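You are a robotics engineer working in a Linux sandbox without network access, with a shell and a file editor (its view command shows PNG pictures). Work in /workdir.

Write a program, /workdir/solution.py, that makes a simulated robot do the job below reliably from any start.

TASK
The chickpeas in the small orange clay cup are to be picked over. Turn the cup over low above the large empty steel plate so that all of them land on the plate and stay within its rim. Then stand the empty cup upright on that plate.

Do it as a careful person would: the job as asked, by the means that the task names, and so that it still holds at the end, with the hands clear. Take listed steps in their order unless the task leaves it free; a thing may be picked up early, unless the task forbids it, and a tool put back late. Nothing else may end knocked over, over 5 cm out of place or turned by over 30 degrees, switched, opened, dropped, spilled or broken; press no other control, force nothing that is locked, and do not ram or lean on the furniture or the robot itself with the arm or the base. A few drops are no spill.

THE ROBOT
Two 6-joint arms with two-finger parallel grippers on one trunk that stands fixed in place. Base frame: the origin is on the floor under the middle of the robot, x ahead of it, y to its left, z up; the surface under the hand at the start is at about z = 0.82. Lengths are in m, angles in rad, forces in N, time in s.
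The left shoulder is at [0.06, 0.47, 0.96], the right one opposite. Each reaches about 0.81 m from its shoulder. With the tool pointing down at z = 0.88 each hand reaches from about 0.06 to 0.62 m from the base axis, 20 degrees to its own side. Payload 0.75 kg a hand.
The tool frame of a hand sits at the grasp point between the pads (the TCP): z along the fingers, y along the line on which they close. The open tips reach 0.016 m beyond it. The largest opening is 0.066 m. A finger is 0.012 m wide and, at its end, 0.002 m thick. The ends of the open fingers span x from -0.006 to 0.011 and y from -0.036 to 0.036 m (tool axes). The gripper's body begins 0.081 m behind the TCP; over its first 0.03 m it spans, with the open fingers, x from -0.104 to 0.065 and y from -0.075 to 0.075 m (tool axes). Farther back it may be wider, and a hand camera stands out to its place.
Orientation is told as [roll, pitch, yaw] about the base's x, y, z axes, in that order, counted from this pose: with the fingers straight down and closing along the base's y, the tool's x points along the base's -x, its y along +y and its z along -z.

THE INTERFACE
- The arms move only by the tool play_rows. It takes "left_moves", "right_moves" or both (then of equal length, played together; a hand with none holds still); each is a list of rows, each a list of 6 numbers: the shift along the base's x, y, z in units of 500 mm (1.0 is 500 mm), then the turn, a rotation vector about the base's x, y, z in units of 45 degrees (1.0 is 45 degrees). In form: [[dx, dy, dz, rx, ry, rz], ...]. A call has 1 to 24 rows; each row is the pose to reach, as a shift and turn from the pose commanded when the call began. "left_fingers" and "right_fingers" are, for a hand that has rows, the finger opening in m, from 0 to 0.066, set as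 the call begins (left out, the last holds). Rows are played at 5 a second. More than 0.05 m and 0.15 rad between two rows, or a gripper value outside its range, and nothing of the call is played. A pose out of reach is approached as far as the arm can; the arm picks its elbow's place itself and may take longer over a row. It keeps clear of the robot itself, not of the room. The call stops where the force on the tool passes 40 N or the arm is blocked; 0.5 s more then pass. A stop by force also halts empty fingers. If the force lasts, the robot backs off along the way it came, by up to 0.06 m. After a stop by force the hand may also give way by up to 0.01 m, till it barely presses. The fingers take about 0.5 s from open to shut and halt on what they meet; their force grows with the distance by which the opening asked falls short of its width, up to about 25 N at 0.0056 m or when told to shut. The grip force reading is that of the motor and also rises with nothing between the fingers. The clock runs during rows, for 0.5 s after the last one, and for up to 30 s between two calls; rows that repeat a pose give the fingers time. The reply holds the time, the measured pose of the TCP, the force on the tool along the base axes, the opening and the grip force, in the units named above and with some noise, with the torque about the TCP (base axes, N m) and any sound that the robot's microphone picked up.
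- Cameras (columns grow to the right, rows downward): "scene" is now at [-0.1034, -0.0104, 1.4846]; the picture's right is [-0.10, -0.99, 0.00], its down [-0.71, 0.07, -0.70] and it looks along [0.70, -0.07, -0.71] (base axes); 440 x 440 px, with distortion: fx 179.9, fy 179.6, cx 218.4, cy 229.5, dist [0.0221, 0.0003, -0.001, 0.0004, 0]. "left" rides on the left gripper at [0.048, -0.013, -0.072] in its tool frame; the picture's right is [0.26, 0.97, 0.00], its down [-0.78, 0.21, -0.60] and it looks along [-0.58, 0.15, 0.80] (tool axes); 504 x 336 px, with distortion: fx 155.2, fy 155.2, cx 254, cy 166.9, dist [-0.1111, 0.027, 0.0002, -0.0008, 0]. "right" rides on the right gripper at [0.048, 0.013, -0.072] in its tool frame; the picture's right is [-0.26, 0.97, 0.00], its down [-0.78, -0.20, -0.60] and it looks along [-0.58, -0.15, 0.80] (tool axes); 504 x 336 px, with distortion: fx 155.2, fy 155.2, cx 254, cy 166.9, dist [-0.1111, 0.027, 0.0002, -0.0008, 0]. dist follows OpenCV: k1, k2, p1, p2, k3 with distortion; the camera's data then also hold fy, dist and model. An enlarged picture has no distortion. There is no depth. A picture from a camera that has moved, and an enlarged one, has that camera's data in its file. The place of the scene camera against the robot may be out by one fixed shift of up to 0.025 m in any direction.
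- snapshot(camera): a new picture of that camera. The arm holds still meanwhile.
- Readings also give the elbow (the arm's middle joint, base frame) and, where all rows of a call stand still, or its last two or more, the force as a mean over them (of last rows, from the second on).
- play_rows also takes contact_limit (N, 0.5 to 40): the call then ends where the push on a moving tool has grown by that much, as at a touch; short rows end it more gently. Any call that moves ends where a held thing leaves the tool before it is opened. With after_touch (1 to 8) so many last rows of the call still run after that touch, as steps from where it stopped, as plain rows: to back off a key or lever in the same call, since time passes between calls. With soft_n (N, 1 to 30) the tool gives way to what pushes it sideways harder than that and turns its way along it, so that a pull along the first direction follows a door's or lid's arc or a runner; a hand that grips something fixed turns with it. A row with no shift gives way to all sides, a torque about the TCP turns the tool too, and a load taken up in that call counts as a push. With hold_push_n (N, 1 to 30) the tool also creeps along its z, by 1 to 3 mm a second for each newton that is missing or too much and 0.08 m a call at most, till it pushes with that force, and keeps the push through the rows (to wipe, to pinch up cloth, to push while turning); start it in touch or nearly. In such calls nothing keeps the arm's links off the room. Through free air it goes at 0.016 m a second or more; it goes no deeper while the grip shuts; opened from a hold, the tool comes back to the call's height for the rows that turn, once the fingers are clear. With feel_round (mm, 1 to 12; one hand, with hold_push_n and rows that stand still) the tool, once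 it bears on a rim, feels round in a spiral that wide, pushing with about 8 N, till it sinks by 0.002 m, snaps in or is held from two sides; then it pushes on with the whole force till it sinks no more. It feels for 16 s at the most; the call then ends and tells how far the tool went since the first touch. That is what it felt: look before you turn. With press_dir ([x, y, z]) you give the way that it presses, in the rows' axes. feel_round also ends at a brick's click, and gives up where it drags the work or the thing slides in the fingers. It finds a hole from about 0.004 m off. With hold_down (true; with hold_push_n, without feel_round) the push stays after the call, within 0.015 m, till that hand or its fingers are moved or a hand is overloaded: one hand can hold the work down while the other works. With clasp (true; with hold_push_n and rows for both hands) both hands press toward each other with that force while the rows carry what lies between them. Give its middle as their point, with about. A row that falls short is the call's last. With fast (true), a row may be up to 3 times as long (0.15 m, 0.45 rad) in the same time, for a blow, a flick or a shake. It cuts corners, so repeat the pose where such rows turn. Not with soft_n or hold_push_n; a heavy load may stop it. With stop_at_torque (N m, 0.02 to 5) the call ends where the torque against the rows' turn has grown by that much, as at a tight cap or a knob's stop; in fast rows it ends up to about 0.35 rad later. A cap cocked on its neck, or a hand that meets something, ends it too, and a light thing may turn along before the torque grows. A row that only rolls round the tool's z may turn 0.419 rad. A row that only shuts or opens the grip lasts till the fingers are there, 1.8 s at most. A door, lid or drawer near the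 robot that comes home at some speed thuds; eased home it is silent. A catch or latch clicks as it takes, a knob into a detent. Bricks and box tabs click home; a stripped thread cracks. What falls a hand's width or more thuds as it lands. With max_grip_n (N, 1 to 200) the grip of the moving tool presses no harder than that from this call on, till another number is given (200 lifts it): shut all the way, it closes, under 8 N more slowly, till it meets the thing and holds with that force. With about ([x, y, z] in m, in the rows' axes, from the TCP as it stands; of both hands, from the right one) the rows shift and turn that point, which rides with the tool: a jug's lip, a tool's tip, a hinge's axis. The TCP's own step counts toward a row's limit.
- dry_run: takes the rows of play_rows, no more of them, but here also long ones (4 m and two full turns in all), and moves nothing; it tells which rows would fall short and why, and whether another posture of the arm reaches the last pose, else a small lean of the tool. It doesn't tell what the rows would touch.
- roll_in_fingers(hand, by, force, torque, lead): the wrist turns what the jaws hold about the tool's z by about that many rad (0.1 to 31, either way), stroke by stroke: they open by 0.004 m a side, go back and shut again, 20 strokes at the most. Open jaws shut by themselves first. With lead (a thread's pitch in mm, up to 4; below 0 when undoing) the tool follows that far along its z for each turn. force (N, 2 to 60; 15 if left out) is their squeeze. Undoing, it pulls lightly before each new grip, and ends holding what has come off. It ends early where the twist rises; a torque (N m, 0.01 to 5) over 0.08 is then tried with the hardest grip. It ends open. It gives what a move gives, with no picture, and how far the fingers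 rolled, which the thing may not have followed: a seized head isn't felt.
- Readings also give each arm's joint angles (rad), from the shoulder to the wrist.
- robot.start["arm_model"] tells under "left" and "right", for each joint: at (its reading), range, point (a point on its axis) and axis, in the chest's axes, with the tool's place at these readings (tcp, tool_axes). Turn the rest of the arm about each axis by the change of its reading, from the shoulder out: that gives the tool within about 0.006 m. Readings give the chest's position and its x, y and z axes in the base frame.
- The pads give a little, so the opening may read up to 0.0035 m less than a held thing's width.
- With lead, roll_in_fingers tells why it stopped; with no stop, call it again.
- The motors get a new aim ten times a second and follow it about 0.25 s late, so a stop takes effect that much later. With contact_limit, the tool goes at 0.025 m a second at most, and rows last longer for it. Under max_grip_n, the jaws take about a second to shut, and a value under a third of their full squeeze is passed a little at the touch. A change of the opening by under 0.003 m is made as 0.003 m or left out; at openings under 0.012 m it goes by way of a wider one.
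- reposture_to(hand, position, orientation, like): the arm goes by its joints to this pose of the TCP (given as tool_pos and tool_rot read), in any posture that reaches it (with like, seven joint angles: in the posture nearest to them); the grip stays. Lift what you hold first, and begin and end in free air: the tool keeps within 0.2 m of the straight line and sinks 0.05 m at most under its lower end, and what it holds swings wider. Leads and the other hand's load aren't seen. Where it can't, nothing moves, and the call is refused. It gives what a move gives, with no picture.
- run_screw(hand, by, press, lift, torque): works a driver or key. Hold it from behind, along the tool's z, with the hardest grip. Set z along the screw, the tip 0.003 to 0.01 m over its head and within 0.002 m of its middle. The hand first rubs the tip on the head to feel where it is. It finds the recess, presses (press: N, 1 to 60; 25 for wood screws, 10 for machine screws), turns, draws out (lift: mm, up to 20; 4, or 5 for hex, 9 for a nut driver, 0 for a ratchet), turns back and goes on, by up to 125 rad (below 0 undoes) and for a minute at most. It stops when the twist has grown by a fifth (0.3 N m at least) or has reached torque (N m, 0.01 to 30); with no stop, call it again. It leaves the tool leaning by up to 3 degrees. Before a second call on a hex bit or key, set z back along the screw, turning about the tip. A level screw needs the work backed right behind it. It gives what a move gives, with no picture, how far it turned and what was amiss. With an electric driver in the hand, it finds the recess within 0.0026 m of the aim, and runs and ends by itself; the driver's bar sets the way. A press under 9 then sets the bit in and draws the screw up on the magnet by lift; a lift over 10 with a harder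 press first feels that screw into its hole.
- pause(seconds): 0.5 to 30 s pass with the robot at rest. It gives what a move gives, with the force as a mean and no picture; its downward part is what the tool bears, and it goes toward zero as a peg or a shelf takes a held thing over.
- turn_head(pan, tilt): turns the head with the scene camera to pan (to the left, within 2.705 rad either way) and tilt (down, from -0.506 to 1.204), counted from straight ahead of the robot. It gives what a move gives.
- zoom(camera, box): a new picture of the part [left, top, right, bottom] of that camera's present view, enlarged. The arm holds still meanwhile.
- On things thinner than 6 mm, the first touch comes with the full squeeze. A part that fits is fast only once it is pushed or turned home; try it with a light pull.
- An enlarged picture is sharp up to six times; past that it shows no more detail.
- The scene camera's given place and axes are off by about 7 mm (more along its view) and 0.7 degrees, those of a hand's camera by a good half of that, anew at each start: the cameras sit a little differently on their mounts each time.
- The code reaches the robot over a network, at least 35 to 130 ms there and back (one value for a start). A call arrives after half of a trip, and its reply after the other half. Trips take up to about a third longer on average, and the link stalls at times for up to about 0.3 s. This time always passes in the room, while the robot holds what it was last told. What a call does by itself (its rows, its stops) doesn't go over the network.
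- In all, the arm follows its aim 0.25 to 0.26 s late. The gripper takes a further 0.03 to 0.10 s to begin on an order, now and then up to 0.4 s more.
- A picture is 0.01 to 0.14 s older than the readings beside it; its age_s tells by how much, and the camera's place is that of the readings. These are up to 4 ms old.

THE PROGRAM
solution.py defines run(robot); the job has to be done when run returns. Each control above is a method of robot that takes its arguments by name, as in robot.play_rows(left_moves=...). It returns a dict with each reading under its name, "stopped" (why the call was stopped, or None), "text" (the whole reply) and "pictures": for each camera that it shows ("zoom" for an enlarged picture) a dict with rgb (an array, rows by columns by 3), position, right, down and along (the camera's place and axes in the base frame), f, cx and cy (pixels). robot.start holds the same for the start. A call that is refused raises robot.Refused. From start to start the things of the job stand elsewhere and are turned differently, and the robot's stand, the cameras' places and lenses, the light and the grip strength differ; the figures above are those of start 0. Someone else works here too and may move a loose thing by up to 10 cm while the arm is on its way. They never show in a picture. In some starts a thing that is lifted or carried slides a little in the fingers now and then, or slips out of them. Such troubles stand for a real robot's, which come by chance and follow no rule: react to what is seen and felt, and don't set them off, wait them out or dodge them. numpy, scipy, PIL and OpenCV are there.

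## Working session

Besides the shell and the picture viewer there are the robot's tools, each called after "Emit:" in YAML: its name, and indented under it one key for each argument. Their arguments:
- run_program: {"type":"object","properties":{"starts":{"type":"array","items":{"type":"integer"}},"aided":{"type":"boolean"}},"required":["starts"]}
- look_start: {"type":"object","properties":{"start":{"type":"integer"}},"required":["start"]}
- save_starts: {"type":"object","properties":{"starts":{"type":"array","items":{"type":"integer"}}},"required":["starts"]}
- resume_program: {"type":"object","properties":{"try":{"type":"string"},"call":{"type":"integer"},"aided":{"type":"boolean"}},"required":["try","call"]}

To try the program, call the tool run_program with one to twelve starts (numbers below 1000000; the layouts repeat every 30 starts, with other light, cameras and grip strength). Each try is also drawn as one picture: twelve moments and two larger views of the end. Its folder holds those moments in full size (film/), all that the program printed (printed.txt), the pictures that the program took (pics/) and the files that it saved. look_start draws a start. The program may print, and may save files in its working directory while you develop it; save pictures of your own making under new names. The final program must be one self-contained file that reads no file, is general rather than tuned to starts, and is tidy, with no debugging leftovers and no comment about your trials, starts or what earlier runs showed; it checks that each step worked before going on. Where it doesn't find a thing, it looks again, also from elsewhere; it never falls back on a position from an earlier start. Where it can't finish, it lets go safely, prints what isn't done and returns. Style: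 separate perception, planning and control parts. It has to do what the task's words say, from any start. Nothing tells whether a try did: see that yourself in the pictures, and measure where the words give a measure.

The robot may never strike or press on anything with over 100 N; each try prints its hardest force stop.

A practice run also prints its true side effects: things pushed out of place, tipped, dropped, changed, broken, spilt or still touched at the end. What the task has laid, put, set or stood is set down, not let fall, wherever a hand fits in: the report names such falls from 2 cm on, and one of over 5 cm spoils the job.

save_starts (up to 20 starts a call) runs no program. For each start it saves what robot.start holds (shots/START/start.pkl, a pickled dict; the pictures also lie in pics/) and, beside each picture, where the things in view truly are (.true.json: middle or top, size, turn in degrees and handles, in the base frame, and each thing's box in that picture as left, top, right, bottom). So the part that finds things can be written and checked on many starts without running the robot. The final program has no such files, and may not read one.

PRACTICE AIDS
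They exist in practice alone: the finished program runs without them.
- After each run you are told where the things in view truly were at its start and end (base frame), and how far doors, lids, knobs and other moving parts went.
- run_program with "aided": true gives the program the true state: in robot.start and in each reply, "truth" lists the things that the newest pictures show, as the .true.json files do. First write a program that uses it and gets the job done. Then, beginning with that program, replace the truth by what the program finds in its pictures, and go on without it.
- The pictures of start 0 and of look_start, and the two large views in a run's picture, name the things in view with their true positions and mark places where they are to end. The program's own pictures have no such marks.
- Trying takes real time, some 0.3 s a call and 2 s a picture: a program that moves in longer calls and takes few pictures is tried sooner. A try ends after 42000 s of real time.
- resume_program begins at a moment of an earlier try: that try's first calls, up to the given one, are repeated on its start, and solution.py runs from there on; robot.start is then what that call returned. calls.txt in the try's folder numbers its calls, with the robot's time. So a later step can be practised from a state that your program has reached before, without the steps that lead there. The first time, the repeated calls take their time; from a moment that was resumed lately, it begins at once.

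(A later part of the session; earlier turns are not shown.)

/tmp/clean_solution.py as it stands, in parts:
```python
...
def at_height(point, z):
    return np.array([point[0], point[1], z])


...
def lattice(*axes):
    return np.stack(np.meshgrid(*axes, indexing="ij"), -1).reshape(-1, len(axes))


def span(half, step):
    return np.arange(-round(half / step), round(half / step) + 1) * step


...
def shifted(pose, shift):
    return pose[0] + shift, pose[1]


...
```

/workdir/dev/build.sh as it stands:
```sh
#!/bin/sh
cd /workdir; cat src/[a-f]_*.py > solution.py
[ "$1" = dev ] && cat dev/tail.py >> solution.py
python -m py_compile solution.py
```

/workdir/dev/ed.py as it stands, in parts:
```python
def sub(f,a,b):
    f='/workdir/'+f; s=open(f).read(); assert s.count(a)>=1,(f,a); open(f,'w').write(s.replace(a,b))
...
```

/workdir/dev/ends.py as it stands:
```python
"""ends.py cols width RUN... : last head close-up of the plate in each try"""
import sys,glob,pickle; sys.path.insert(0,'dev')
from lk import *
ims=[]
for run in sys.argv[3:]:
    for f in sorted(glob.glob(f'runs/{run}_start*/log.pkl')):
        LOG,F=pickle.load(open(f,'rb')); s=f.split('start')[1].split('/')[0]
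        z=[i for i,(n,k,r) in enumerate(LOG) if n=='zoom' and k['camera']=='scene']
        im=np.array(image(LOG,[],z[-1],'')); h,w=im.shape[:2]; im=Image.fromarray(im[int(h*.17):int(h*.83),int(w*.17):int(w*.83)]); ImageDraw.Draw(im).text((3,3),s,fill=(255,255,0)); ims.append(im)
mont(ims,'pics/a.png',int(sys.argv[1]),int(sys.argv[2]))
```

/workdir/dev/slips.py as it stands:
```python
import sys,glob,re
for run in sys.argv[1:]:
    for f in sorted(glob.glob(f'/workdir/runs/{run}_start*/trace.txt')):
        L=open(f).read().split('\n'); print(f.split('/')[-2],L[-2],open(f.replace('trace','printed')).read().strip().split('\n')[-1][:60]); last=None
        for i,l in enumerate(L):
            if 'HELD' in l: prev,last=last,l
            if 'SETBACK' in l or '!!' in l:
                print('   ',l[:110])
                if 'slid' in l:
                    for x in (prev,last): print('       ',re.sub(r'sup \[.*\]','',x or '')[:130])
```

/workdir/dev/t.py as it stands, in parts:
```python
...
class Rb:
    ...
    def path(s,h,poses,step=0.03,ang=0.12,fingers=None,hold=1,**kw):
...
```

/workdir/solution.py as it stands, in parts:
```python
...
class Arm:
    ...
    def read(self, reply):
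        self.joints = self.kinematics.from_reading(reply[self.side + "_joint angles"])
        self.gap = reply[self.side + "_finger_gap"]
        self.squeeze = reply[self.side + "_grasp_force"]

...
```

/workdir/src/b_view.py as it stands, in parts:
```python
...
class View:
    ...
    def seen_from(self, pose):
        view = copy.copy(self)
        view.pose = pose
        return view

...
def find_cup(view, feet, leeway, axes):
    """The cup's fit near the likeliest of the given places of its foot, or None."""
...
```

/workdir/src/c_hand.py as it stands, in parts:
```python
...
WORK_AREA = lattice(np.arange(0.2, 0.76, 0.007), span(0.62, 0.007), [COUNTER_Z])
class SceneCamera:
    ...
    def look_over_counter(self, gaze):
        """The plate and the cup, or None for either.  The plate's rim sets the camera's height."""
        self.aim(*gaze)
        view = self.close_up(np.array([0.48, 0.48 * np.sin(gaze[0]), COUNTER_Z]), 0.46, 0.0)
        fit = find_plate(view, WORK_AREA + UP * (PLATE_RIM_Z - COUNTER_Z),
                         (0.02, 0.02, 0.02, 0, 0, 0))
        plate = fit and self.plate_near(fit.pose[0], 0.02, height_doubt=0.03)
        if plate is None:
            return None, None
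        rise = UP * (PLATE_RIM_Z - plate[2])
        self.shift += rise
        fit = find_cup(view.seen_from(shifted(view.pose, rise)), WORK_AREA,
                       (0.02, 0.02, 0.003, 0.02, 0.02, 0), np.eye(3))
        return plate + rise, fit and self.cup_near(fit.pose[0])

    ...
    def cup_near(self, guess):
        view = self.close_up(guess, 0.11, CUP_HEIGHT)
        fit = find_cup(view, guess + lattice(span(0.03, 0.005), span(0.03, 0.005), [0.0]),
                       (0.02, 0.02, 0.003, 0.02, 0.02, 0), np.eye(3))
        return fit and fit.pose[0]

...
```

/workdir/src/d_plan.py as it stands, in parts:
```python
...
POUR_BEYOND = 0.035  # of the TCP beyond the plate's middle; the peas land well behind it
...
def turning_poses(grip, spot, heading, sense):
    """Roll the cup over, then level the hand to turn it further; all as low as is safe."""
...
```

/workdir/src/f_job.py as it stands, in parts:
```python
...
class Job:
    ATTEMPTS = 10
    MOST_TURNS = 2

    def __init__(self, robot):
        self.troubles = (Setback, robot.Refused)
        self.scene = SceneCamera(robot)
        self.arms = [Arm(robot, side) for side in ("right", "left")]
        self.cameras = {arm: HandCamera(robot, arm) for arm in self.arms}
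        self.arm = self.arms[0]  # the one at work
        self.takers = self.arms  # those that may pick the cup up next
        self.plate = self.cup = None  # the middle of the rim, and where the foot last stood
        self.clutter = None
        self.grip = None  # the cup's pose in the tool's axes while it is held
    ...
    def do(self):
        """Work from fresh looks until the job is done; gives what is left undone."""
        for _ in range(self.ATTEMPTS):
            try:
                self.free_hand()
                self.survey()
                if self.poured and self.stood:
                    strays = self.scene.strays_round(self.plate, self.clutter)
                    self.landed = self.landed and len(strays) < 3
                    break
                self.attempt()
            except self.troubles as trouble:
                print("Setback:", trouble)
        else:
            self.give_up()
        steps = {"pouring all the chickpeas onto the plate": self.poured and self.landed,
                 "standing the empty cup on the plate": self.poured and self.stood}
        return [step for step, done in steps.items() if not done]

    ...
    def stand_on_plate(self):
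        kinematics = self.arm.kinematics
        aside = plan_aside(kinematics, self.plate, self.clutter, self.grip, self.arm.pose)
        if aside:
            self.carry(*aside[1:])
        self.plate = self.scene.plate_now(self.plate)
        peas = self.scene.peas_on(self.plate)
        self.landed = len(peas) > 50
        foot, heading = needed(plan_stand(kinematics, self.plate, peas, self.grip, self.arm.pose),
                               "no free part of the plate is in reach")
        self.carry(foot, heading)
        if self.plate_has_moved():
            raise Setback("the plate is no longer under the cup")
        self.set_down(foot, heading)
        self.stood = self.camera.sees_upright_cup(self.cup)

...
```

View /workdir/pics/a.png

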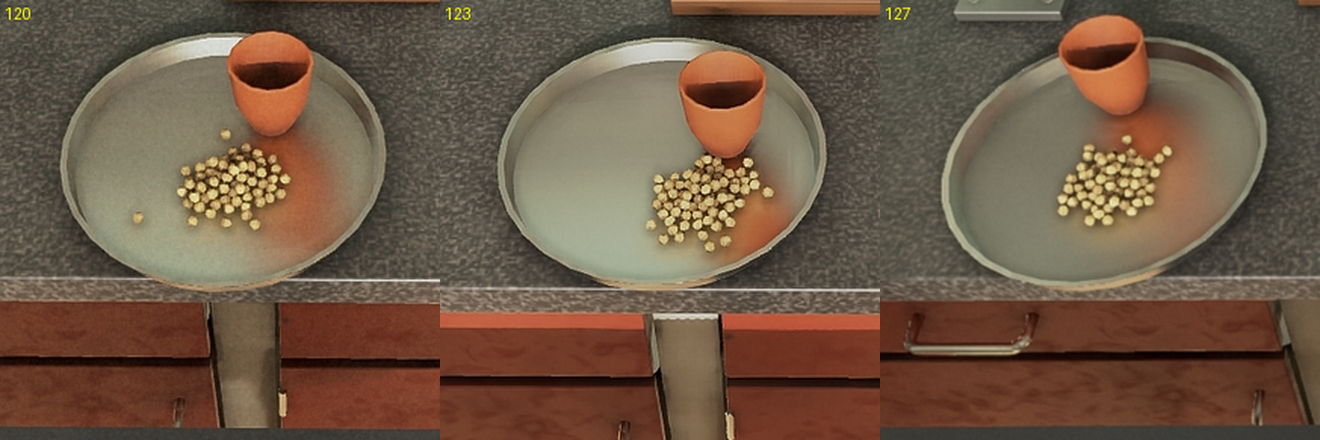

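```bash
cd /workdir; dev/build.sh; awk 'length>100{print FILENAME":"FNR": "length": "$0}' src/*.py; python -m pyflakes solution.py 2>&1 | head; python - <<'E'
import ast,re
s=open('/workdir/solution.py').read(); t=ast.parse(s)
names=set()
for n in ast.walk(t):
    if isinstance(n,(ast.FunctionDef,ast.ClassDef)): names.add(n.name)
    if isinstance(n,ast.Assign):
        for x in ast.walk(n):
            if isinstance(x,ast.Name) and isinstance(x.ctx,ast.Store): names.add(x.id)
            if isinstance(x,ast.Attribute) and isinstance(x.ctx,ast.Store): names.add(x.attr)
print([n for n in names if len(re.findall(r'\b'+n+r'\b',s))<2])
# unused params
for f in ast.walk(t):
    if isinstance(f,ast.FunctionDef):
        used={x.id for x in ast.walk(f) if isinstance(x,ast.Name) and isinstance(x.ctx,ast.Load)}
        st={x.id for x in ast.walk(f) if isinstance(x,ast.Name) and isinstance(x.ctx,ast.Store)}
        un=[a.arg for a in f.args.args if a.arg not in used and a.arg!='self']+[x for x in st if x not in used and x!='_']
        if un: print(f.name,un)
E
grep -n "#" solution.py | cut -c1-140
```

```text
src/c_hand.py:223: 101:         fits = [find_cup(view, area, (0.02, 0.02, 0.01, 0.05, 0.05, 0), np.eye(3)) for area in areas]
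src/d_plan.py:222: 102:         shape = turning_poses(grip, at_height(offset + [POUR_BEYOND, 0.0], 0.0), 0.0, kinematics.side)
python3.13: No module named pyflakes
[]
18:CUP_PROFILE = ((0.0, 0.0178), (0.0304, 0.0299), (0.071, 0.0337))  # (height, radius)
27:TOOL_DOWN = np.diag([-1.0, 1.0, -1.0])  # the tool's axes at roll, pitch, yaw = 0
34:# ---------------------------------------------------------------------- geometry
141:        self.side = np.sign(self.shoulder[1])  # 1 on the left
194:# -------------------------------------------------------------------- perception
308:    support: float  # the share of the outline that lies on edges
389:    filled = cv2.morphologyEx(shade, cv2.MORPH_CLOSE, disc(wall))  # hides the dark inner wall
495:FINGER_EDGES = np.array([  # an open finger's silhouette from the hand camera, in tool axes
533:    place: tuple  # roughly where it stands; the same for all sightings until it is moved
560:    GAZES = ((0.0, 0.88), (0.0, 1.05), (0.45, 0.8), (-0.45, 0.8))  # (pan, tilt)
760:# ---------------------------------------------------------------------- planning
762:# The pads bear on the cup above its centre of weight, where it still widens upward.
764:GRASP_HEIGHT = 0.031  # of the TCP over the cup's foot
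765:GRASP_DEPTH = 0.017  # of the TCP beyond the cup's axis
766:# The cup is not quite round.  Across its flatter sides the pads bear off its axis, so it may swing.
767:FLAT_GAP = 0.0548  # fingers that shut further than this have met such sides
769:# The stages of the way to the grasp, as (distance short of it, rise)
772:CARRY_Z = PLATE_RIM_Z + 0.018  # of the cup's foot
773:CLEAR_Z = COUNTER_Z + 0.18  # of the TCP, for swinging the empty hand
774:POUR_GAP = 0.02  # between the cup and the plate's floor
775:POUR_BEYOND = 0.035  # of the TCP beyond the plate's middle; the peas land well behind it
776:RELAY_COST = 1.2  # of standing the cup on the counter for the other arm
780:    (0.010, 0.036, 0.016),  # fingertips
781:    (0.018, 0.053, -0.030), (0.020, 0.075, -0.055),  # backs of the fingers
782:    (0.056, 0.025, -0.068), (0.065, 0.025, -0.081),  # camera
783:    (0.030, 0.075, -0.081), (0.030, 0.075, -0.111), (-0.030, 0.075, -0.081),  # rail
784:    (-0.102, 0.021, -0.096), (-0.111, 0.021, -0.117))])  # bracket on the back
787:# (distance short of a thing, rise, pitch)
806:USUAL_GRIP = inverse(grasp_pose(np.zeros(3), 0.0))  # the cup's pose in the tool's axes
1093:# ----------------------------------------------------------------------- control
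1098:    SOFTNESS = np.array([0.0, 0.07, 0.046, 0.17, 0.105, 0.0])  # sag for each m of lever
1105:        self.offsets = np.zeros(6)  # true joint angles less their readings
1106:        self.way = np.zeros(6, int)  # each joint's last way: 0 backward, 1 forward
1107:        self.learnt_lag = np.zeros((2, 6))  # for each way
1217:# ----------------------------------------------------------------------- the job
1235:        self.arm = self.arms[0]  # the one at work
1236:        self.takers = self.arms  # those that may pick the cup up next
1237:        self.plate = self.cup = None  # the middle of the rim, and where the foot last stood
1239:        self.grip = None  # the cup's pose in the tool's axes while it is held
1296:    # Looking
1362:    # Handling the cup
1521:    # After a setback
1528:        if arm.gap < 0.02:  # the tips may be inside the cup
```

```bash
cd /workdir; python - <<'E'
import sys; sys.path.insert(0,'dev')
from ed import *
sub('src/c_hand.py','''        fits = [find_cup(view, area, (0.02, 0.02, 0.01, 0.05, 0.05, 0), np.eye(3)) for area in areas]
''','''        leeway = (0.02, 0.02, 0.01, 0.05, 0.05, 0)
        fits = [find_cup(view, area, leeway, np.eye(3)) for area in areas]
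''')
sub('src/c_hand.py','''    GAZES = ((0.0, 0.88), (0.0, 1.05), (0.45, 0.8), (-0.45, 0.8))  # (pan, tilt)
''','''    GAZES = ((0.0, 0.88), (0.0, 1.05), (0.45, 0.8), (-0.45, 0.8))  # (pan, tilt)
    CUP_LEEWAY = (0.02, 0.02, 0.003, 0.02, 0.02, 0)
''')
sub('src/c_hand.py','''        fit = find_cup(view.seen_from(shifted(view.pose, rise)), WORK_AREA,
                       (0.02, 0.02, 0.003, 0.02, 0.02, 0), np.eye(3))
''','''        view = view.seen_from(shifted(view.pose, rise))
        fit = find_cup(view, WORK_AREA, self.CUP_LEEWAY, np.eye(3))
''')
sub('src/c_hand.py','''        fit = find_cup(view, guess + lattice(span(0.03, 0.005), span(0.03, 0.005), [0.0]),
                       (0.02, 0.02, 0.003, 0.02, 0.02, 0), np.eye(3))
''','''        feet = guess + lattice(span(0.03, 0.005), span(0.03, 0.005), [0.0])
        fit = find_cup(view, feet, self.CUP_LEEWAY, np.eye(3))
''')
sub('src/d_plan.py','''        shape = turning_poses(grip, at_height(offset + [POUR_BEYOND, 0.0], 0.0), 0.0, kinematics.side)
''','''        spot = at_height(offset + [POUR_BEYOND, 0.0], 0.0)
        shape = turning_poses(grip, spot, 0.0, kinematics.side)
''')
sub('src/f_job.py','''    MOST_TURNS = 2
''','''    MOST_TURNS = 2
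    POINTS_OF_A_PEA = 3  # the fewest points of a picture that count as one chickpea
    POINTS_OF_A_HEAP = 50
''')
sub('src/f_job.py','len(strays) < 3','len(strays) < self.POINTS_OF_A_PEA')
sub('src/f_job.py','len(peas) > 50','len(peas) > self.POINTS_OF_A_HEAP')
E
dev/build.sh; awk 'length>100{print FILENAME":"FNR": "length": "$0}' src/*.py; dev/build.sh dev
```

```text
(no output)
```

Emit:
run_program:
  starts: [121,122,124,125,126,128,129,130,131,132,133,134]

```text
start 121: the program ran to its end; ended at 140 s after 113 calls; force stops 0; side effects: none; picture: runs/041_start121/film.png
truly, at the start (base frame, m): clay cup middle [0.446, -0.247, 0.855], turned 70.0 degrees; thali plate middle [0.439, 0.072, 0.833], turned 84.0 degrees; puri press lid middle [0.551, -0.34, 0.857], turned to -0.0 degrees (shut 0.0, open 105.0); churn crank middle [0.73, -0.054, 1.022], turned to -0.0 degrees (shut 0.0, open 360.0)
truly, at the end (base frame, m): clay cup middle [0.479, 0.019, 0.859], turned 177.0 degrees; thali plate middle [0.439, 0.072, 0.833], turned 84.0 degrees; dough ball middle [0.45, -0.59, 0.839]; thali plate middle [0.45, -0.62, 0.833], turned -180.0 degrees; dough ball middle [0.45, -0.65, 0.839]; puri press lid middle [0.551, -0.34, 0.857], turned to -0.0 degrees (shut 0.0, open 105.0)
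truly, parts that move: puri press lid turns from 0 (shut) to 105 (open) degrees: -0 at the start, -0 to -0 on the way, -0 at the end; churn crank turns from 0 (shut) to 360 (open) degrees: -0 at the start, -0 to -0 on the way, -0 at the end; churn paddle turns from 0 (shut) to 360 (open) degrees: -0 at the start, -0 to -0 on the way, -0 at the end; churn head slides from 0 (shut) to 140 (open) mm: -0 at the start, -0 to -0 on the way, -0 at the end; utensil drawer slides from 0 (shut) to 336 (open) mm: 0 at the start, 0 to 0 on the way, 0 at the end; hand mill crank turns from 0 (shut) to 360 (open) degrees: -0 at the start, -0 to -0 on the way, -0 at the end; masala drawer slides from 0 (shut) to 336 (open) mm: 0 at the start, 0 to 0 on the way, 0 at the end
Done.

start 122: the program ran to its end; ended at 186 s after 158 calls; force stops 0; side effects: none; picture: runs/041_start122/film.png
truly, at the start (base frame, m): clay cup middle [0.415, -0.17, 0.855], turned -135.0 degrees; thali plate middle [0.499, 0.066, 0.833], turned 3.0 degrees
truly, at the end (base frame, m): clay cup middle [0.526, 0.014, 0.859], turned -93.0 degrees; thali plate middle [0.499, 0.066, 0.833], turned 2.0 degrees; dough ball middle [0.5, -0.64, 0.839]; puri press lid middle [0.601, -0.39, 0.857], turned to -0.0 degrees (shut 0.0, open 105.0); thali plate middle [0.5, -0.67, 0.833], turned -180.0 degrees; dough ball middle [0.5, -0.7, 0.839]
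truly, parts that move: puri press lid turns from 0 (shut) to 105 (open) degrees: -0 at the start, -0 to -0 on the way, -0 at the end; churn paddle turns from 0 (shut) to 360 (open) degrees: -0 at the start, -0 to -0 on the way, -0 at the end; churn crank turns from 0 (shut) to 360 (open) degrees: -0 at the start, -0 to -0 on the way, -0 at the end; churn head slides from 0 (shut) to 140 (open) mm: -0 at the start, -0 to -0 on the way, -0 at the end; hand mill crank turns from 0 (shut) to 360 (open) degrees: -0 at the start, -0 to -0 on the way, -0 at the end; utensil drawer slides from 0 (shut) to 336 (open) mm: 0 at the start, 0 to 0 on the way, 0 at the end; stove right knob turns from 0 (shut) to 150 (open) degrees: -0 at the start, -0 to -0 on the way, -0 at the end; masala drawer slides from 0 (shut) to 336 (open) mm: 0 at the start, 0 to 0 on the way, 0 at the end
Setback: the cup has slid in the fingers
Done.

start 124: the program ran to its end; ended at 139 s after 110 calls; force stops 0; side effects: none; picture: runs/041_start124/film.png
truly, at the start (base frame, m): clay cup middle [0.416, -0.165, 0.855], turned 160.0 degrees; thali plate middle [0.414, 0.073, 0.833], turned 77.0 degrees; puri press lid middle [0.551, -0.39, 0.857], turned to -0.0 degrees (shut 0.0, open 105.0); hand mill crank middle [0.64, 0.216, 0.898], turned to -0.0 degrees (shut 0.0, open 360.0); churn crank middle [0.73, -0.104, 1.022], turned to -0.0 degrees (shut 0.0, open 360.0)
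truly, at the end (base frame, m): clay cup middle [0.462, 0.072, 0.859], turned -147.0 degrees; thali plate middle [0.414, 0.073, 0.833], turned 77.0 degrees; dough ball middle [0.45, -0.64, 0.839]; puri press lid middle [0.551, -0.39, 0.857], turned to -0.0 degrees (shut 0.0, open 105.0); thali plate middle [0.45, -0.67, 0.833], turned 180.0 degrees; dough ball middle [0.45, -0.7, 0.839]
truly, parts that move: puri press lid turns from 0 (shut) to 105 (open) degrees: -0 at the start, -0 to -0 on the way, -0 at the end; hand mill crank turns from 0 (shut) to 360 (open) degrees: -0 at the start, -0 to -0 on the way, -0 at the end; churn crank turns from 0 (shut) to 360 (open) degrees: -0 at the start, -0 to -0 on the way, -0 at the end; churn paddle turns from 0 (shut) to 360 (open) degrees: -0 at the start, -0 to -0 on the way, -0 at the end; churn head slides from 0 (shut) to 140 (open) mm: -0 at the start, -0 to -0 on the way, -0 at the end; utensil drawer slides from 0 (shut) to 336 (open) mm: 0 at the start, 0 to 0 on the way, 0 at the end; masala drawer slides from 0 (shut) to 336 (open) mm: 0 at the start, 0 to 0 on the way, 0 at the end
Done.

start 125: the program ran to its end; ended at 154 s after 121 calls; force stops 0; side effects: none; picture: runs/041_start125/film.png
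truly, at the start (base frame, m): clay cup middle [0.29, -0.082, 0.855], turned 140.0 degrees; thali plate middle [0.36, 0.247, 0.833], turned 3.0 degrees; hand mill crank middle [0.59, 0.266, 0.898], turned to -0.0 degrees (shut 0.0, open 360.0); churn crank middle [0.68, -0.054, 1.022], turned to -0.0 degrees (shut 0.0, open 360.0); churn pot middle [0.65, 0.0, 0.906], turned 180.0 degrees; churn paddle middle [0.65, 0.0, 0.889], turned to -0.0 degrees (shut 0.0, open 360.0); churn head middle [0.702, 0.0, 1.066], slid to -0.0 (shut 0.0, open 0.14); puri press lid middle [0.501, -0.34, 0.857], turned to -0.0 degrees (shut 0.0, open 105.0)
truly, at the end (base frame, m): clay cup middle [0.431, 0.24, 0.859], turned 174.0 degrees; thali plate middle [0.36, 0.247, 0.833], turned 3.0 degrees; dough ball middle [0.4, -0.59, 0.839]; puri press lid middle [0.501, -0.34, 0.857], turned to -0.0 degrees (shut 0.0, open 105.0); thali plate middle [0.4, -0.62, 0.833], turned 180.0 degrees; dough ball middle [0.4, -0.65, 0.839]; hand mill crank middle [0.59, 0.266, 0.898], turned to -0.0 degrees (shut 0.0, open 360.0)
truly, parts that move: hand mill crank turns from 0 (shut) to 360 (open) degrees: -0 at the start, -0 to -0 on the way, -0 at the end; churn crank turns from 0 (shut) to 360 (open) degrees: -0 at the start, -0 to -0 on the way, -0 at the end; churn paddle turns from 0 (shut) to 360 (open) degrees: -0 at the start, -0 to -0 on the way, -0 at the end; churn head slides from 0 (shut) to 140 (open) mm: -0 at the start, -0 to -0 on the way, -0 at the end; puri press lid turns from 0 (shut) to 105 (open) degrees: -0 at the start, -0 to -0 on the way, -0 at the end; masala drawer slides from 0 (shut) to 336 (open) mm: 0 at the start, 0 to 0 on the way, 0 at the end; utensil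 drawer slides from 0 (shut) to 336 (open) mm: 0 at the start, 0 to 0 on the way, 0 at the end
Done.

start 126: the program ran to its end; ended at 144 s after 114 calls; force stops 0; side effects: none; picture: runs/041_start126/film.png
truly, at the start (base frame, m): clay cup middle [0.591, -0.128, 0.855], turned 50.0 degrees; thali plate middle [0.46, 0.067, 0.833], turned 179.0 degrees; lime half middle [0.48, -0.82, 0.83], turned 180.0 degrees; dough ball middle [0.5, -0.65, 0.839]; thali plate middle [0.5, -0.62, 0.833], turned 180.0 degrees; lime half middle [0.48, -0.875, 0.83], turned 180.0 degrees; dough ball middle [0.5, -0.59, 0.839]; lime press ram middle [0.73, -0.86, 1.072], slid to -0.0 (shut 0.0, open 0.064)
truly, at the end (base frame, m): clay cup middle [0.51, 0.034, 0.859], turned 57.0 degrees; thali plate middle [0.46, 0.067, 0.833], turned 179.0 degrees; dough ball middle [0.5, -0.59, 0.839]; thali plate middle [0.5, -0.62, 0.833], turned 180.0 degrees; dough ball middle [0.5, -0.65, 0.839]; puri press lid middle [0.601, -0.34, 0.857], turned to -0.0 degrees (shut 0.0, open 105.0)
truly, parts that move: lime press ram slides from 0 (shut) to 64 (open) mm: -0 at the start, -0 to -0 on the way, -0 at the end; puri press lid turns from 0 (shut) to 105 (open) degrees: -0 at the start, -0 to -0 on the way, -0 at the end; churn crank turns from 0 (shut) to 360 (open) degrees: -0 at the start, -0 to -0 on the way, -0 at the end; churn paddle turns from 0 (shut) to 360 (open) degrees: -0 at the start, -0 to -0 on the way, -0 at the end; utensil drawer slides from 0 (shut) to 336 (open) mm: 0 at the start, 0 to 0 on the way, 0 at the end; churn head slides from 0 (shut) to 140 (open) mm: -0 at the start, -0 to -0 on the way, -0 at the end; hand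 mill crank turns from 0 (shut) to 360 (open) degrees: -0 at the start, -0 to -0 on the way, -0 at the end; masala drawer slides from 0 (shut) to 336 (open) mm: 0 at the start, 0 to 0 on the way, 0 at the end
Done.

start 128: the program ran to its end; ended at 129 s after 105 calls; force stops 0; side effects: none; picture: runs/041_start128/film.png
truly, at the start (base frame, m): clay cup middle [0.346, -0.158, 0.855], turned 93.0 degrees; thali plate middle [0.426, 0.124, 0.833], turned -100.0 degrees; puri press lid middle [0.551, -0.34, 0.857], turned to -0.0 degrees (shut 0.0, open 105.0); churn crank middle [0.73, -0.054, 1.022], turned to -0.0 degrees (shut 0.0, open 360.0); hand mill crank middle [0.64, 0.266, 0.898], turned to -0.0 degrees (shut 0.0, open 360.0)
truly, at the end (base frame, m): clay cup middle [0.477, 0.092, 0.859], turned 132.0 degrees; thali plate middle [0.426, 0.124, 0.833], turned -100.0 degrees; dough ball middle [0.45, -0.59, 0.839]; thali plate middle [0.45, -0.62, 0.833], turned 180.0 degrees; dough ball middle [0.45, -0.65, 0.839]; puri press lid middle [0.551, -0.34, 0.857], turned to -0.0 degrees (shut 0.0, open 105.0)
truly, parts that move: puri press lid turns from 0 (shut) to 105 (open) degrees: -0 at the start, -0 to -0 on the way, -0 at the end; churn crank turns from 0 (shut) to 360 (open) degrees: -0 at the start, -0 to -0 on the way, -0 at the end; hand mill crank turns from 0 (shut) to 360 (open) degrees: -0 at the start, -0 to -0 on the way, -0 at the end; churn paddle turns from 0 (shut) to 360 (open) degrees: -0 at the start, -0 to -0 on the way, -0 at the end; churn head slides from 0 (shut) to 140 (open) mm: -0 at the start, -0 to -0 on the way, -0 at the end; masala drawer slides from 0 (shut) to 336 (open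) mm: 0 at the start, 0 to 0 on the way, 0 at the end; utensil drawer slides from 0 (shut) to 336 (open) mm: 0 at the start, 0 to 0 on the way, 0 at the end
Done.

start 129: the program ran to its end; ended at 199 s after 160 calls; force stops 0; side effects: none; picture: runs/041_start129/film.png
truly, at the start (base frame, m): clay cup middle [0.495, -0.183, 0.855], turned 126.0 degrees; thali plate middle [0.412, 0.129, 0.833], turned -83.0 degrees; puri press lid middle [0.551, -0.29, 0.857], turned to -0.0 degrees (shut 0.0, open 105.0); utensil drawer middle [0.493, -0.15, 0.679], slid to 0.0 (shut 0.0, open 0.336)
truly, at the end (base frame, m): clay cup middle [0.471, 0.14, 0.859], turned -172.0 degrees; thali plate middle [0.412, 0.129, 0.833], turned -83.0 degrees; dough ball middle [0.45, -0.54, 0.839]; thali plate middle [0.45, -0.57, 0.833], turned -180.0 degrees; dough ball middle [0.45, -0.6, 0.839]; puri press lid middle [0.551, -0.29, 0.857], turned to -0.0 degrees (shut 0.0, open 105.0); hand mill crank middle [0.64, 0.316, 0.898], turned to -0.0 degrees (shut 0.0, open 360.0)
truly, parts that move: puri press lid turns from 0 (shut) to 105 (open) degrees: -0 at the start, -0 to -0 on the way, -0 at the end; utensil drawer slides from 0 (shut) to 336 (open) mm: 0 at the start, 0 to 0 on the way, 0 at the end; hand mill crank turns from 0 (shut) to 360 (open) degrees: -0 at the start, -0 to -0 on the way, -0 at the end; churn paddle turns from 0 (shut) to 360 (open) degrees: -0 at the start, -0 to -0 on the way, -0 at the end; churn crank turns from 0 (shut) to 360 (open) degrees: -0 at the start, -0 to -0 on the way, -0 at the end; churn head slides from 0 (shut) to 140 (open) mm: -0 at the start, -0 to -0 on the way, -0 at the end; masala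 drawer slides from 0 (shut) to 336 (open) mm: 0 at the start, 0 to 0 on the way, 0 at the end
Done.

start 130: the program ran to its end; ended at 201 s after 169 calls; force stops 0; side effects: none; picture: runs/041_start130/film.png
truly, at the start (base frame, m): clay cup middle [0.537, -0.054, 0.855], turned 68.0 degrees; thali plate middle [0.396, 0.17, 0.833], turned -92.0 degrees; puri press lid middle [0.551, -0.29, 0.857], turned to -0.0 degrees (shut 0.0, open 105.0)
truly, at the end (base frame, m): clay cup middle [0.454, 0.178, 0.859], turned 75.0 degrees; thali plate middle [0.396, 0.17, 0.833], turned -92.0 degrees; dough ball middle [0.45, -0.54, 0.839]; thali plate middle [0.45, -0.57, 0.833], turned -180.0 degrees; dough ball middle [0.45, -0.6, 0.839]; puri press lid middle [0.551, -0.29, 0.857], turned to -0.0 degrees (shut 0.0, open 105.0); hand mill crank middle [0.64, 0.316, 0.898], turned to -0.0 degrees (shut 0.0, open 360.0)
truly, parts that move: puri press lid turns from 0 (shut) to 105 (open) degrees: -0 at the start, -0 to -0 on the way, -0 at the end; hand mill crank turns from 0 (shut) to 360 (open) degrees: -0 at the start, -0 to -0 on the way, -0 at the end; churn paddle turns from 0 (shut) to 360 (open) degrees: -0 at the start, -0 to -0 on the way, -0 at the end; churn crank turns from 0 (shut) to 360 (open) degrees: -0 at the start, -0 to -0 on the way, -0 at the end; utensil drawer slides from 0 (shut) to 336 (open) mm: 0 at the start, 0 to 0 on the way, 0 at the end; churn head slides from 0 (shut) to 140 (open) mm: -0 at the start, -0 to -0 on the way, -0 at the end; masala drawer slides from 0 (shut) to 336 (open) mm: 0 at the start, 0 to 0 on the way, 0 at the end
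Done.

start 131: the program ran to its end; ended at 313 s after 271 calls; force stops 0; side effects: none; picture: runs/041_start131/film.png
truly, at the start (base frame, m): clay cup middle [0.375, -0.24, 0.855], turned -29.0 degrees; thali plate middle [0.352, 0.132, 0.833], turned 93.0 degrees; puri press lid middle [0.501, -0.39, 0.857], turned to -0.0 degrees (shut 0.0, open 105.0); hand mill crank middle [0.59, 0.216, 0.898], turned to -0.0 degrees (shut 0.0, open 360.0); churn crank middle [0.68, -0.104, 1.022], turned to -0.0 degrees (shut 0.0, open 360.0); churn head middle [0.702, -0.05, 1.066], slid to -0.0 (shut 0.0, open 0.14); churn pot middle [0.65, -0.05, 0.906], turned 180.0 degrees; churn paddle middle [0.65, -0.05, 0.889], turned to -0.0 degrees (shut 0.0, open 360.0)
truly, at the end (base frame, m): clay cup middle [0.412, 0.129, 0.859], turned -63.0 degrees; thali plate middle [0.352, 0.132, 0.833], turned 93.0 degrees; puri press lid middle [0.501, -0.39, 0.857], turned to -0.0 degrees (shut 0.0, open 105.0); dough ball middle [0.4, -0.64, 0.839]; thali plate middle [0.4, -0.67, 0.833], turned 180.0 degrees; dough ball middle [0.4, -0.7, 0.839]; hand mill crank middle [0.59, 0.216, 0.898], turned to -0.0 degrees (shut 0.0, open 360.0)
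truly, parts that move: puri press lid turns from 0 (shut) to 105 (open) degrees: -0 at the start, -0 to -0 on the way, -0 at the end; hand mill crank turns from 0 (shut) to 360 (open) degrees: -0 at the start, -0 to -0 on the way, -0 at the end; churn crank turns from 0 (shut) to 360 (open) degrees: -0 at the start, -0 to -0 on the way, -0 at the end; churn head slides from 0 (shut) to 140 (open) mm: -0 at the start, -0 to -0 on the way, -0 at the end; churn paddle turns from 0 (shut) to 360 (open) degrees: -0 at the start, -0 to -0 on the way, -0 at the end; utensil drawer slides from 0 (shut) to 336 (open) mm: 0 at the start, 0 to 0 on the way, 0 at the end; masala drawer slides from 0 (shut) to 336 (open) mm: 0 at the start, 0 to 0 on the way, 0 at the end
Setback: the cup has slid in the fingers
Setback: the cup has slid in the fingers
Done.

start 132: the program ran to its end; ended at 195 s after 175 calls; force stops 0; side effects: none; picture: runs/041_start132/film.png
truly, at the start (base frame, m): clay cup middle [0.466, -0.072, 0.855], turned -42.0 degrees; thali plate middle [0.484, 0.164, 0.833], turned 178.0 degrees; puri press lid middle [0.601, -0.29, 0.857], turned to -0.0 degrees (shut 0.0, open 105.0)
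truly, at the end (base frame, m): clay cup middle [0.543, 0.161, 0.859], turned 19.0 degrees; thali plate middle [0.484, 0.164, 0.833], turned 178.0 degrees; dough ball middle [0.5, -0.54, 0.839]; thali plate middle [0.5, -0.57, 0.833], turned 180.0 degrees; dough ball middle [0.5, -0.6, 0.839]; puri press lid middle [0.601, -0.29, 0.857], turned to -0.0 degrees (shut 0.0, open 105.0)
truly, parts that move: puri press lid turns from 0 (shut) to 105 (open) degrees: -0 at the start, -0 to -0 on the way, -0 at the end; hand mill crank turns from 0 (shut) to 360 (open) degrees: -0 at the start, -0 to -0 on the way, -0 at the end; churn paddle turns from 0 (shut) to 360 (open) degrees: -0 at the start, -0 to -0 on the way, -0 at the end; churn head slides from 0 (shut) to 140 (open) mm: -0 at the start, -0 to -0 on the way, -0 at the end; churn crank turns from 0 (shut) to 360 (open) degrees: -0 at the start, -0 to -0 on the way, -0 at the end; masala drawer slides from 0 (shut) to 336 (open) mm: 0 at the start, 0 to 0 on the way, 0 at the end; utensil drawer slides from 0 (shut) to 336 (open) mm: 0 at the start, 0 to 0 on the way, 0 at the end
Setback: the cup has slid in the fingers
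Done.

start 133: the program ran to its end; ended at 140 s after 112 calls; force stops 0; side effects: none; picture: runs/041_start133/film.png
truly, at the start (base frame, m): clay cup middle [0.474, -0.218, 0.855], turned 143.0 degrees; thali plate middle [0.413, 0.023, 0.833], turned -3.0 degrees; puri press lid middle [0.551, -0.39, 0.857], turned to -0.0 degrees (shut 0.0, open 105.0); hand mill crank middle [0.64, 0.216, 0.898], turned to -0.0 degrees (shut 0.0, open 360.0); churn crank middle [0.73, -0.104, 1.022], turned to -0.0 degrees (shut 0.0, open 360.0)
truly, at the end (base frame, m): clay cup middle [0.471, 0.043, 0.859], turned -173.0 degrees; thali plate middle [0.413, 0.023, 0.833], turned -3.0 degrees; dough ball middle [0.45, -0.64, 0.839]; puri press lid middle [0.551, -0.39, 0.857], turned to -0.0 degrees (shut 0.0, open 105.0); thali plate middle [0.45, -0.67, 0.833], turned -180.0 degrees; dough ball middle [0.45, -0.7, 0.839]
truly, parts that move: puri press lid turns from 0 (shut) to 105 (open) degrees: -0 at the start, -0 to -0 on the way, -0 at the end; hand mill crank turns from 0 (shut) to 360 (open) degrees: -0 at the start, -0 to -0 on the way, -0 at the end; churn crank turns from 0 (shut) to 360 (open) degrees: -0 at the start, -0 to -0 on the way, -0 at the end; churn paddle turns from 0 (shut) to 360 (open) degrees: -0 at the start, -0 to -0 on the way, -0 at the end; churn head slides from 0 (shut) to 140 (open) mm: -0 at the start, -0 to -0 on the way, -0 at the end; utensil drawer slides from 0 (shut) to 336 (open) mm: 0 at the start, 0 to 0 on the way, 0 at the end; masala drawer slides from 0 (shut) to 336 (open) mm: 0 at the start, 0 to 0 on the way, 0 at the end
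Done.

start 134: the program ran to its end; ended at 144 s after 111 calls; force stops 0; side effects: none; picture: runs/041_start134/film.png
truly, at the start (base frame, m): clay cup middle [0.534, -0.15, 0.855], turned -13.0 degrees; thali plate middle [0.411, 0.065, 0.833], turned 5.0 degrees; puri press lid middle [0.551, -0.34, 0.857], turned to -0.0 degrees (shut 0.0, open 105.0); hand mill crank middle [0.64, 0.266, 0.898], turned to -0.0 degrees (shut 0.0, open 360.0)
truly, at the end (base frame, m): clay cup middle [0.459, 0.052, 0.859], turned 10.0 degrees; thali plate middle [0.411, 0.065, 0.833], turned 5.0 degrees; dough ball middle [0.45, -0.59, 0.839]; thali plate middle [0.45, -0.62, 0.833], turned -180.0 degrees; dough ball middle [0.45, -0.65, 0.839]; puri press lid middle [0.551, -0.34, 0.857], turned to -0.0 degrees (shut 0.0, open 105.0)
truly, parts that move: puri press lid turns from 0 (shut) to 105 (open) degrees: -0 at the start, -0 to -0 on the way, -0 at the end; hand mill crank turns from 0 (shut) to 360 (open) degrees: -0 at the start, -0 to -0 on the way, -0 at the end; churn paddle turns from 0 (shut) to 360 (open) degrees: -0 at the start, -0 to -0 on the way, -0 at the end; churn crank turns from 0 (shut) to 360 (open) degrees: -0 at the start, -0 to -0 on the way, -0 at the end; churn head slides from 0 (shut) to 140 (open) mm: -0 at the start, -0 to -0 on the way, -0 at the end; utensil drawer slides from 0 (shut) to 336 (open) mm: 0 at the start, 0 to 0 on the way, 0 at the end; masala drawer slides from 0 (shut) to 336 (open) mm: 0 at the start, 0 to 0 on the way, 0 at the end
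Done.
```

```bash
cd /workdir; python dev/slips.py 041 | cut -c1-220; python dev/ends.py 4 330 041; grep -H "!!" runs/041_start*/trace.txt | cut -c1-200 | head -20
```

```text
041_start121 [113] end t=136.7 Done.
041_start122 [158] end t=183.1 Done.
    [38] SETBACK the cup has slid in the fingers
        [36]   HELD t=32.2 mid(f,l,up) [-0.5 -0.2 -0.9] pitch 40.7 side 0.2 gap 0.0564 sq 26.0  tilt 1 1.1s
        [38]   HELD t=35.0 mid(f,l,up) [ -2.1   0.1 -22.1] pitch 40.9 side -2.0 gap 0.058 sq 26.0  tilt 2 1.4s
041_start124 [110] end t=135.8 Done.
041_start125 [121] end t=149.9 Done.
041_start126 [114] end t=141.1 Done.
041_start128 [105] end t=126.1 Done.
041_start129 [160] end t=195.0 Done.
041_start130 [169] end t=198.0 Done.
041_start131 [271] end t=309.9 Done.
    [47] SETBACK the cup has slid in the fingers
        [45]   HELD t=44.1 mid(f,l,up) [-1.  -0.7  0.4] pitch 41.3 side 0.8 gap 0.0554 sq 32.9  tilt 2 1.4s
        [47]   HELD t=47.1 mid(f,l,up) [  3.6  -0.9 -30.2] pitch 53.3 side -0.0 gap 0.0565 sq 33.2  tilt 12 1.3s
    [98] SETBACK the cup has slid in the fingers
        [96]   HELD t=101.9 mid(f,l,up) [-1.5 -0.4 -0.7] pitch 40.9 side 0.4 gap 0.0552 sq 32.7  tilt 1 1.1s
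        [98]   HELD t=104.6 mid(f,l,up) [ -2.3  -0.1 -17.4] pitch 43.6 side -0.7 gap 0.0563 sq 32.8  tilt 3 1.3s
041_start132 [175] end t=192.3 Done.
    [47] SETBACK the cup has slid in the fingers
        [45]   HELD t=40.5 mid(f,l,up) [-0.6 -0.  -0. ] pitch 41.2 side 0.1 gap 0.056 sq 30.2  tilt 1 1.4s
        [47]   HELD t=44.0 mid(f,l,up) [ -0.8   0.7 -15.7] pitch 43.3 side -2.2 gap 0.0575 sq 28.7  tilt 3 1.0s
041_start133 [112] end t=136.9 Done.
041_start134 [111] end t=140.1 Done.
```

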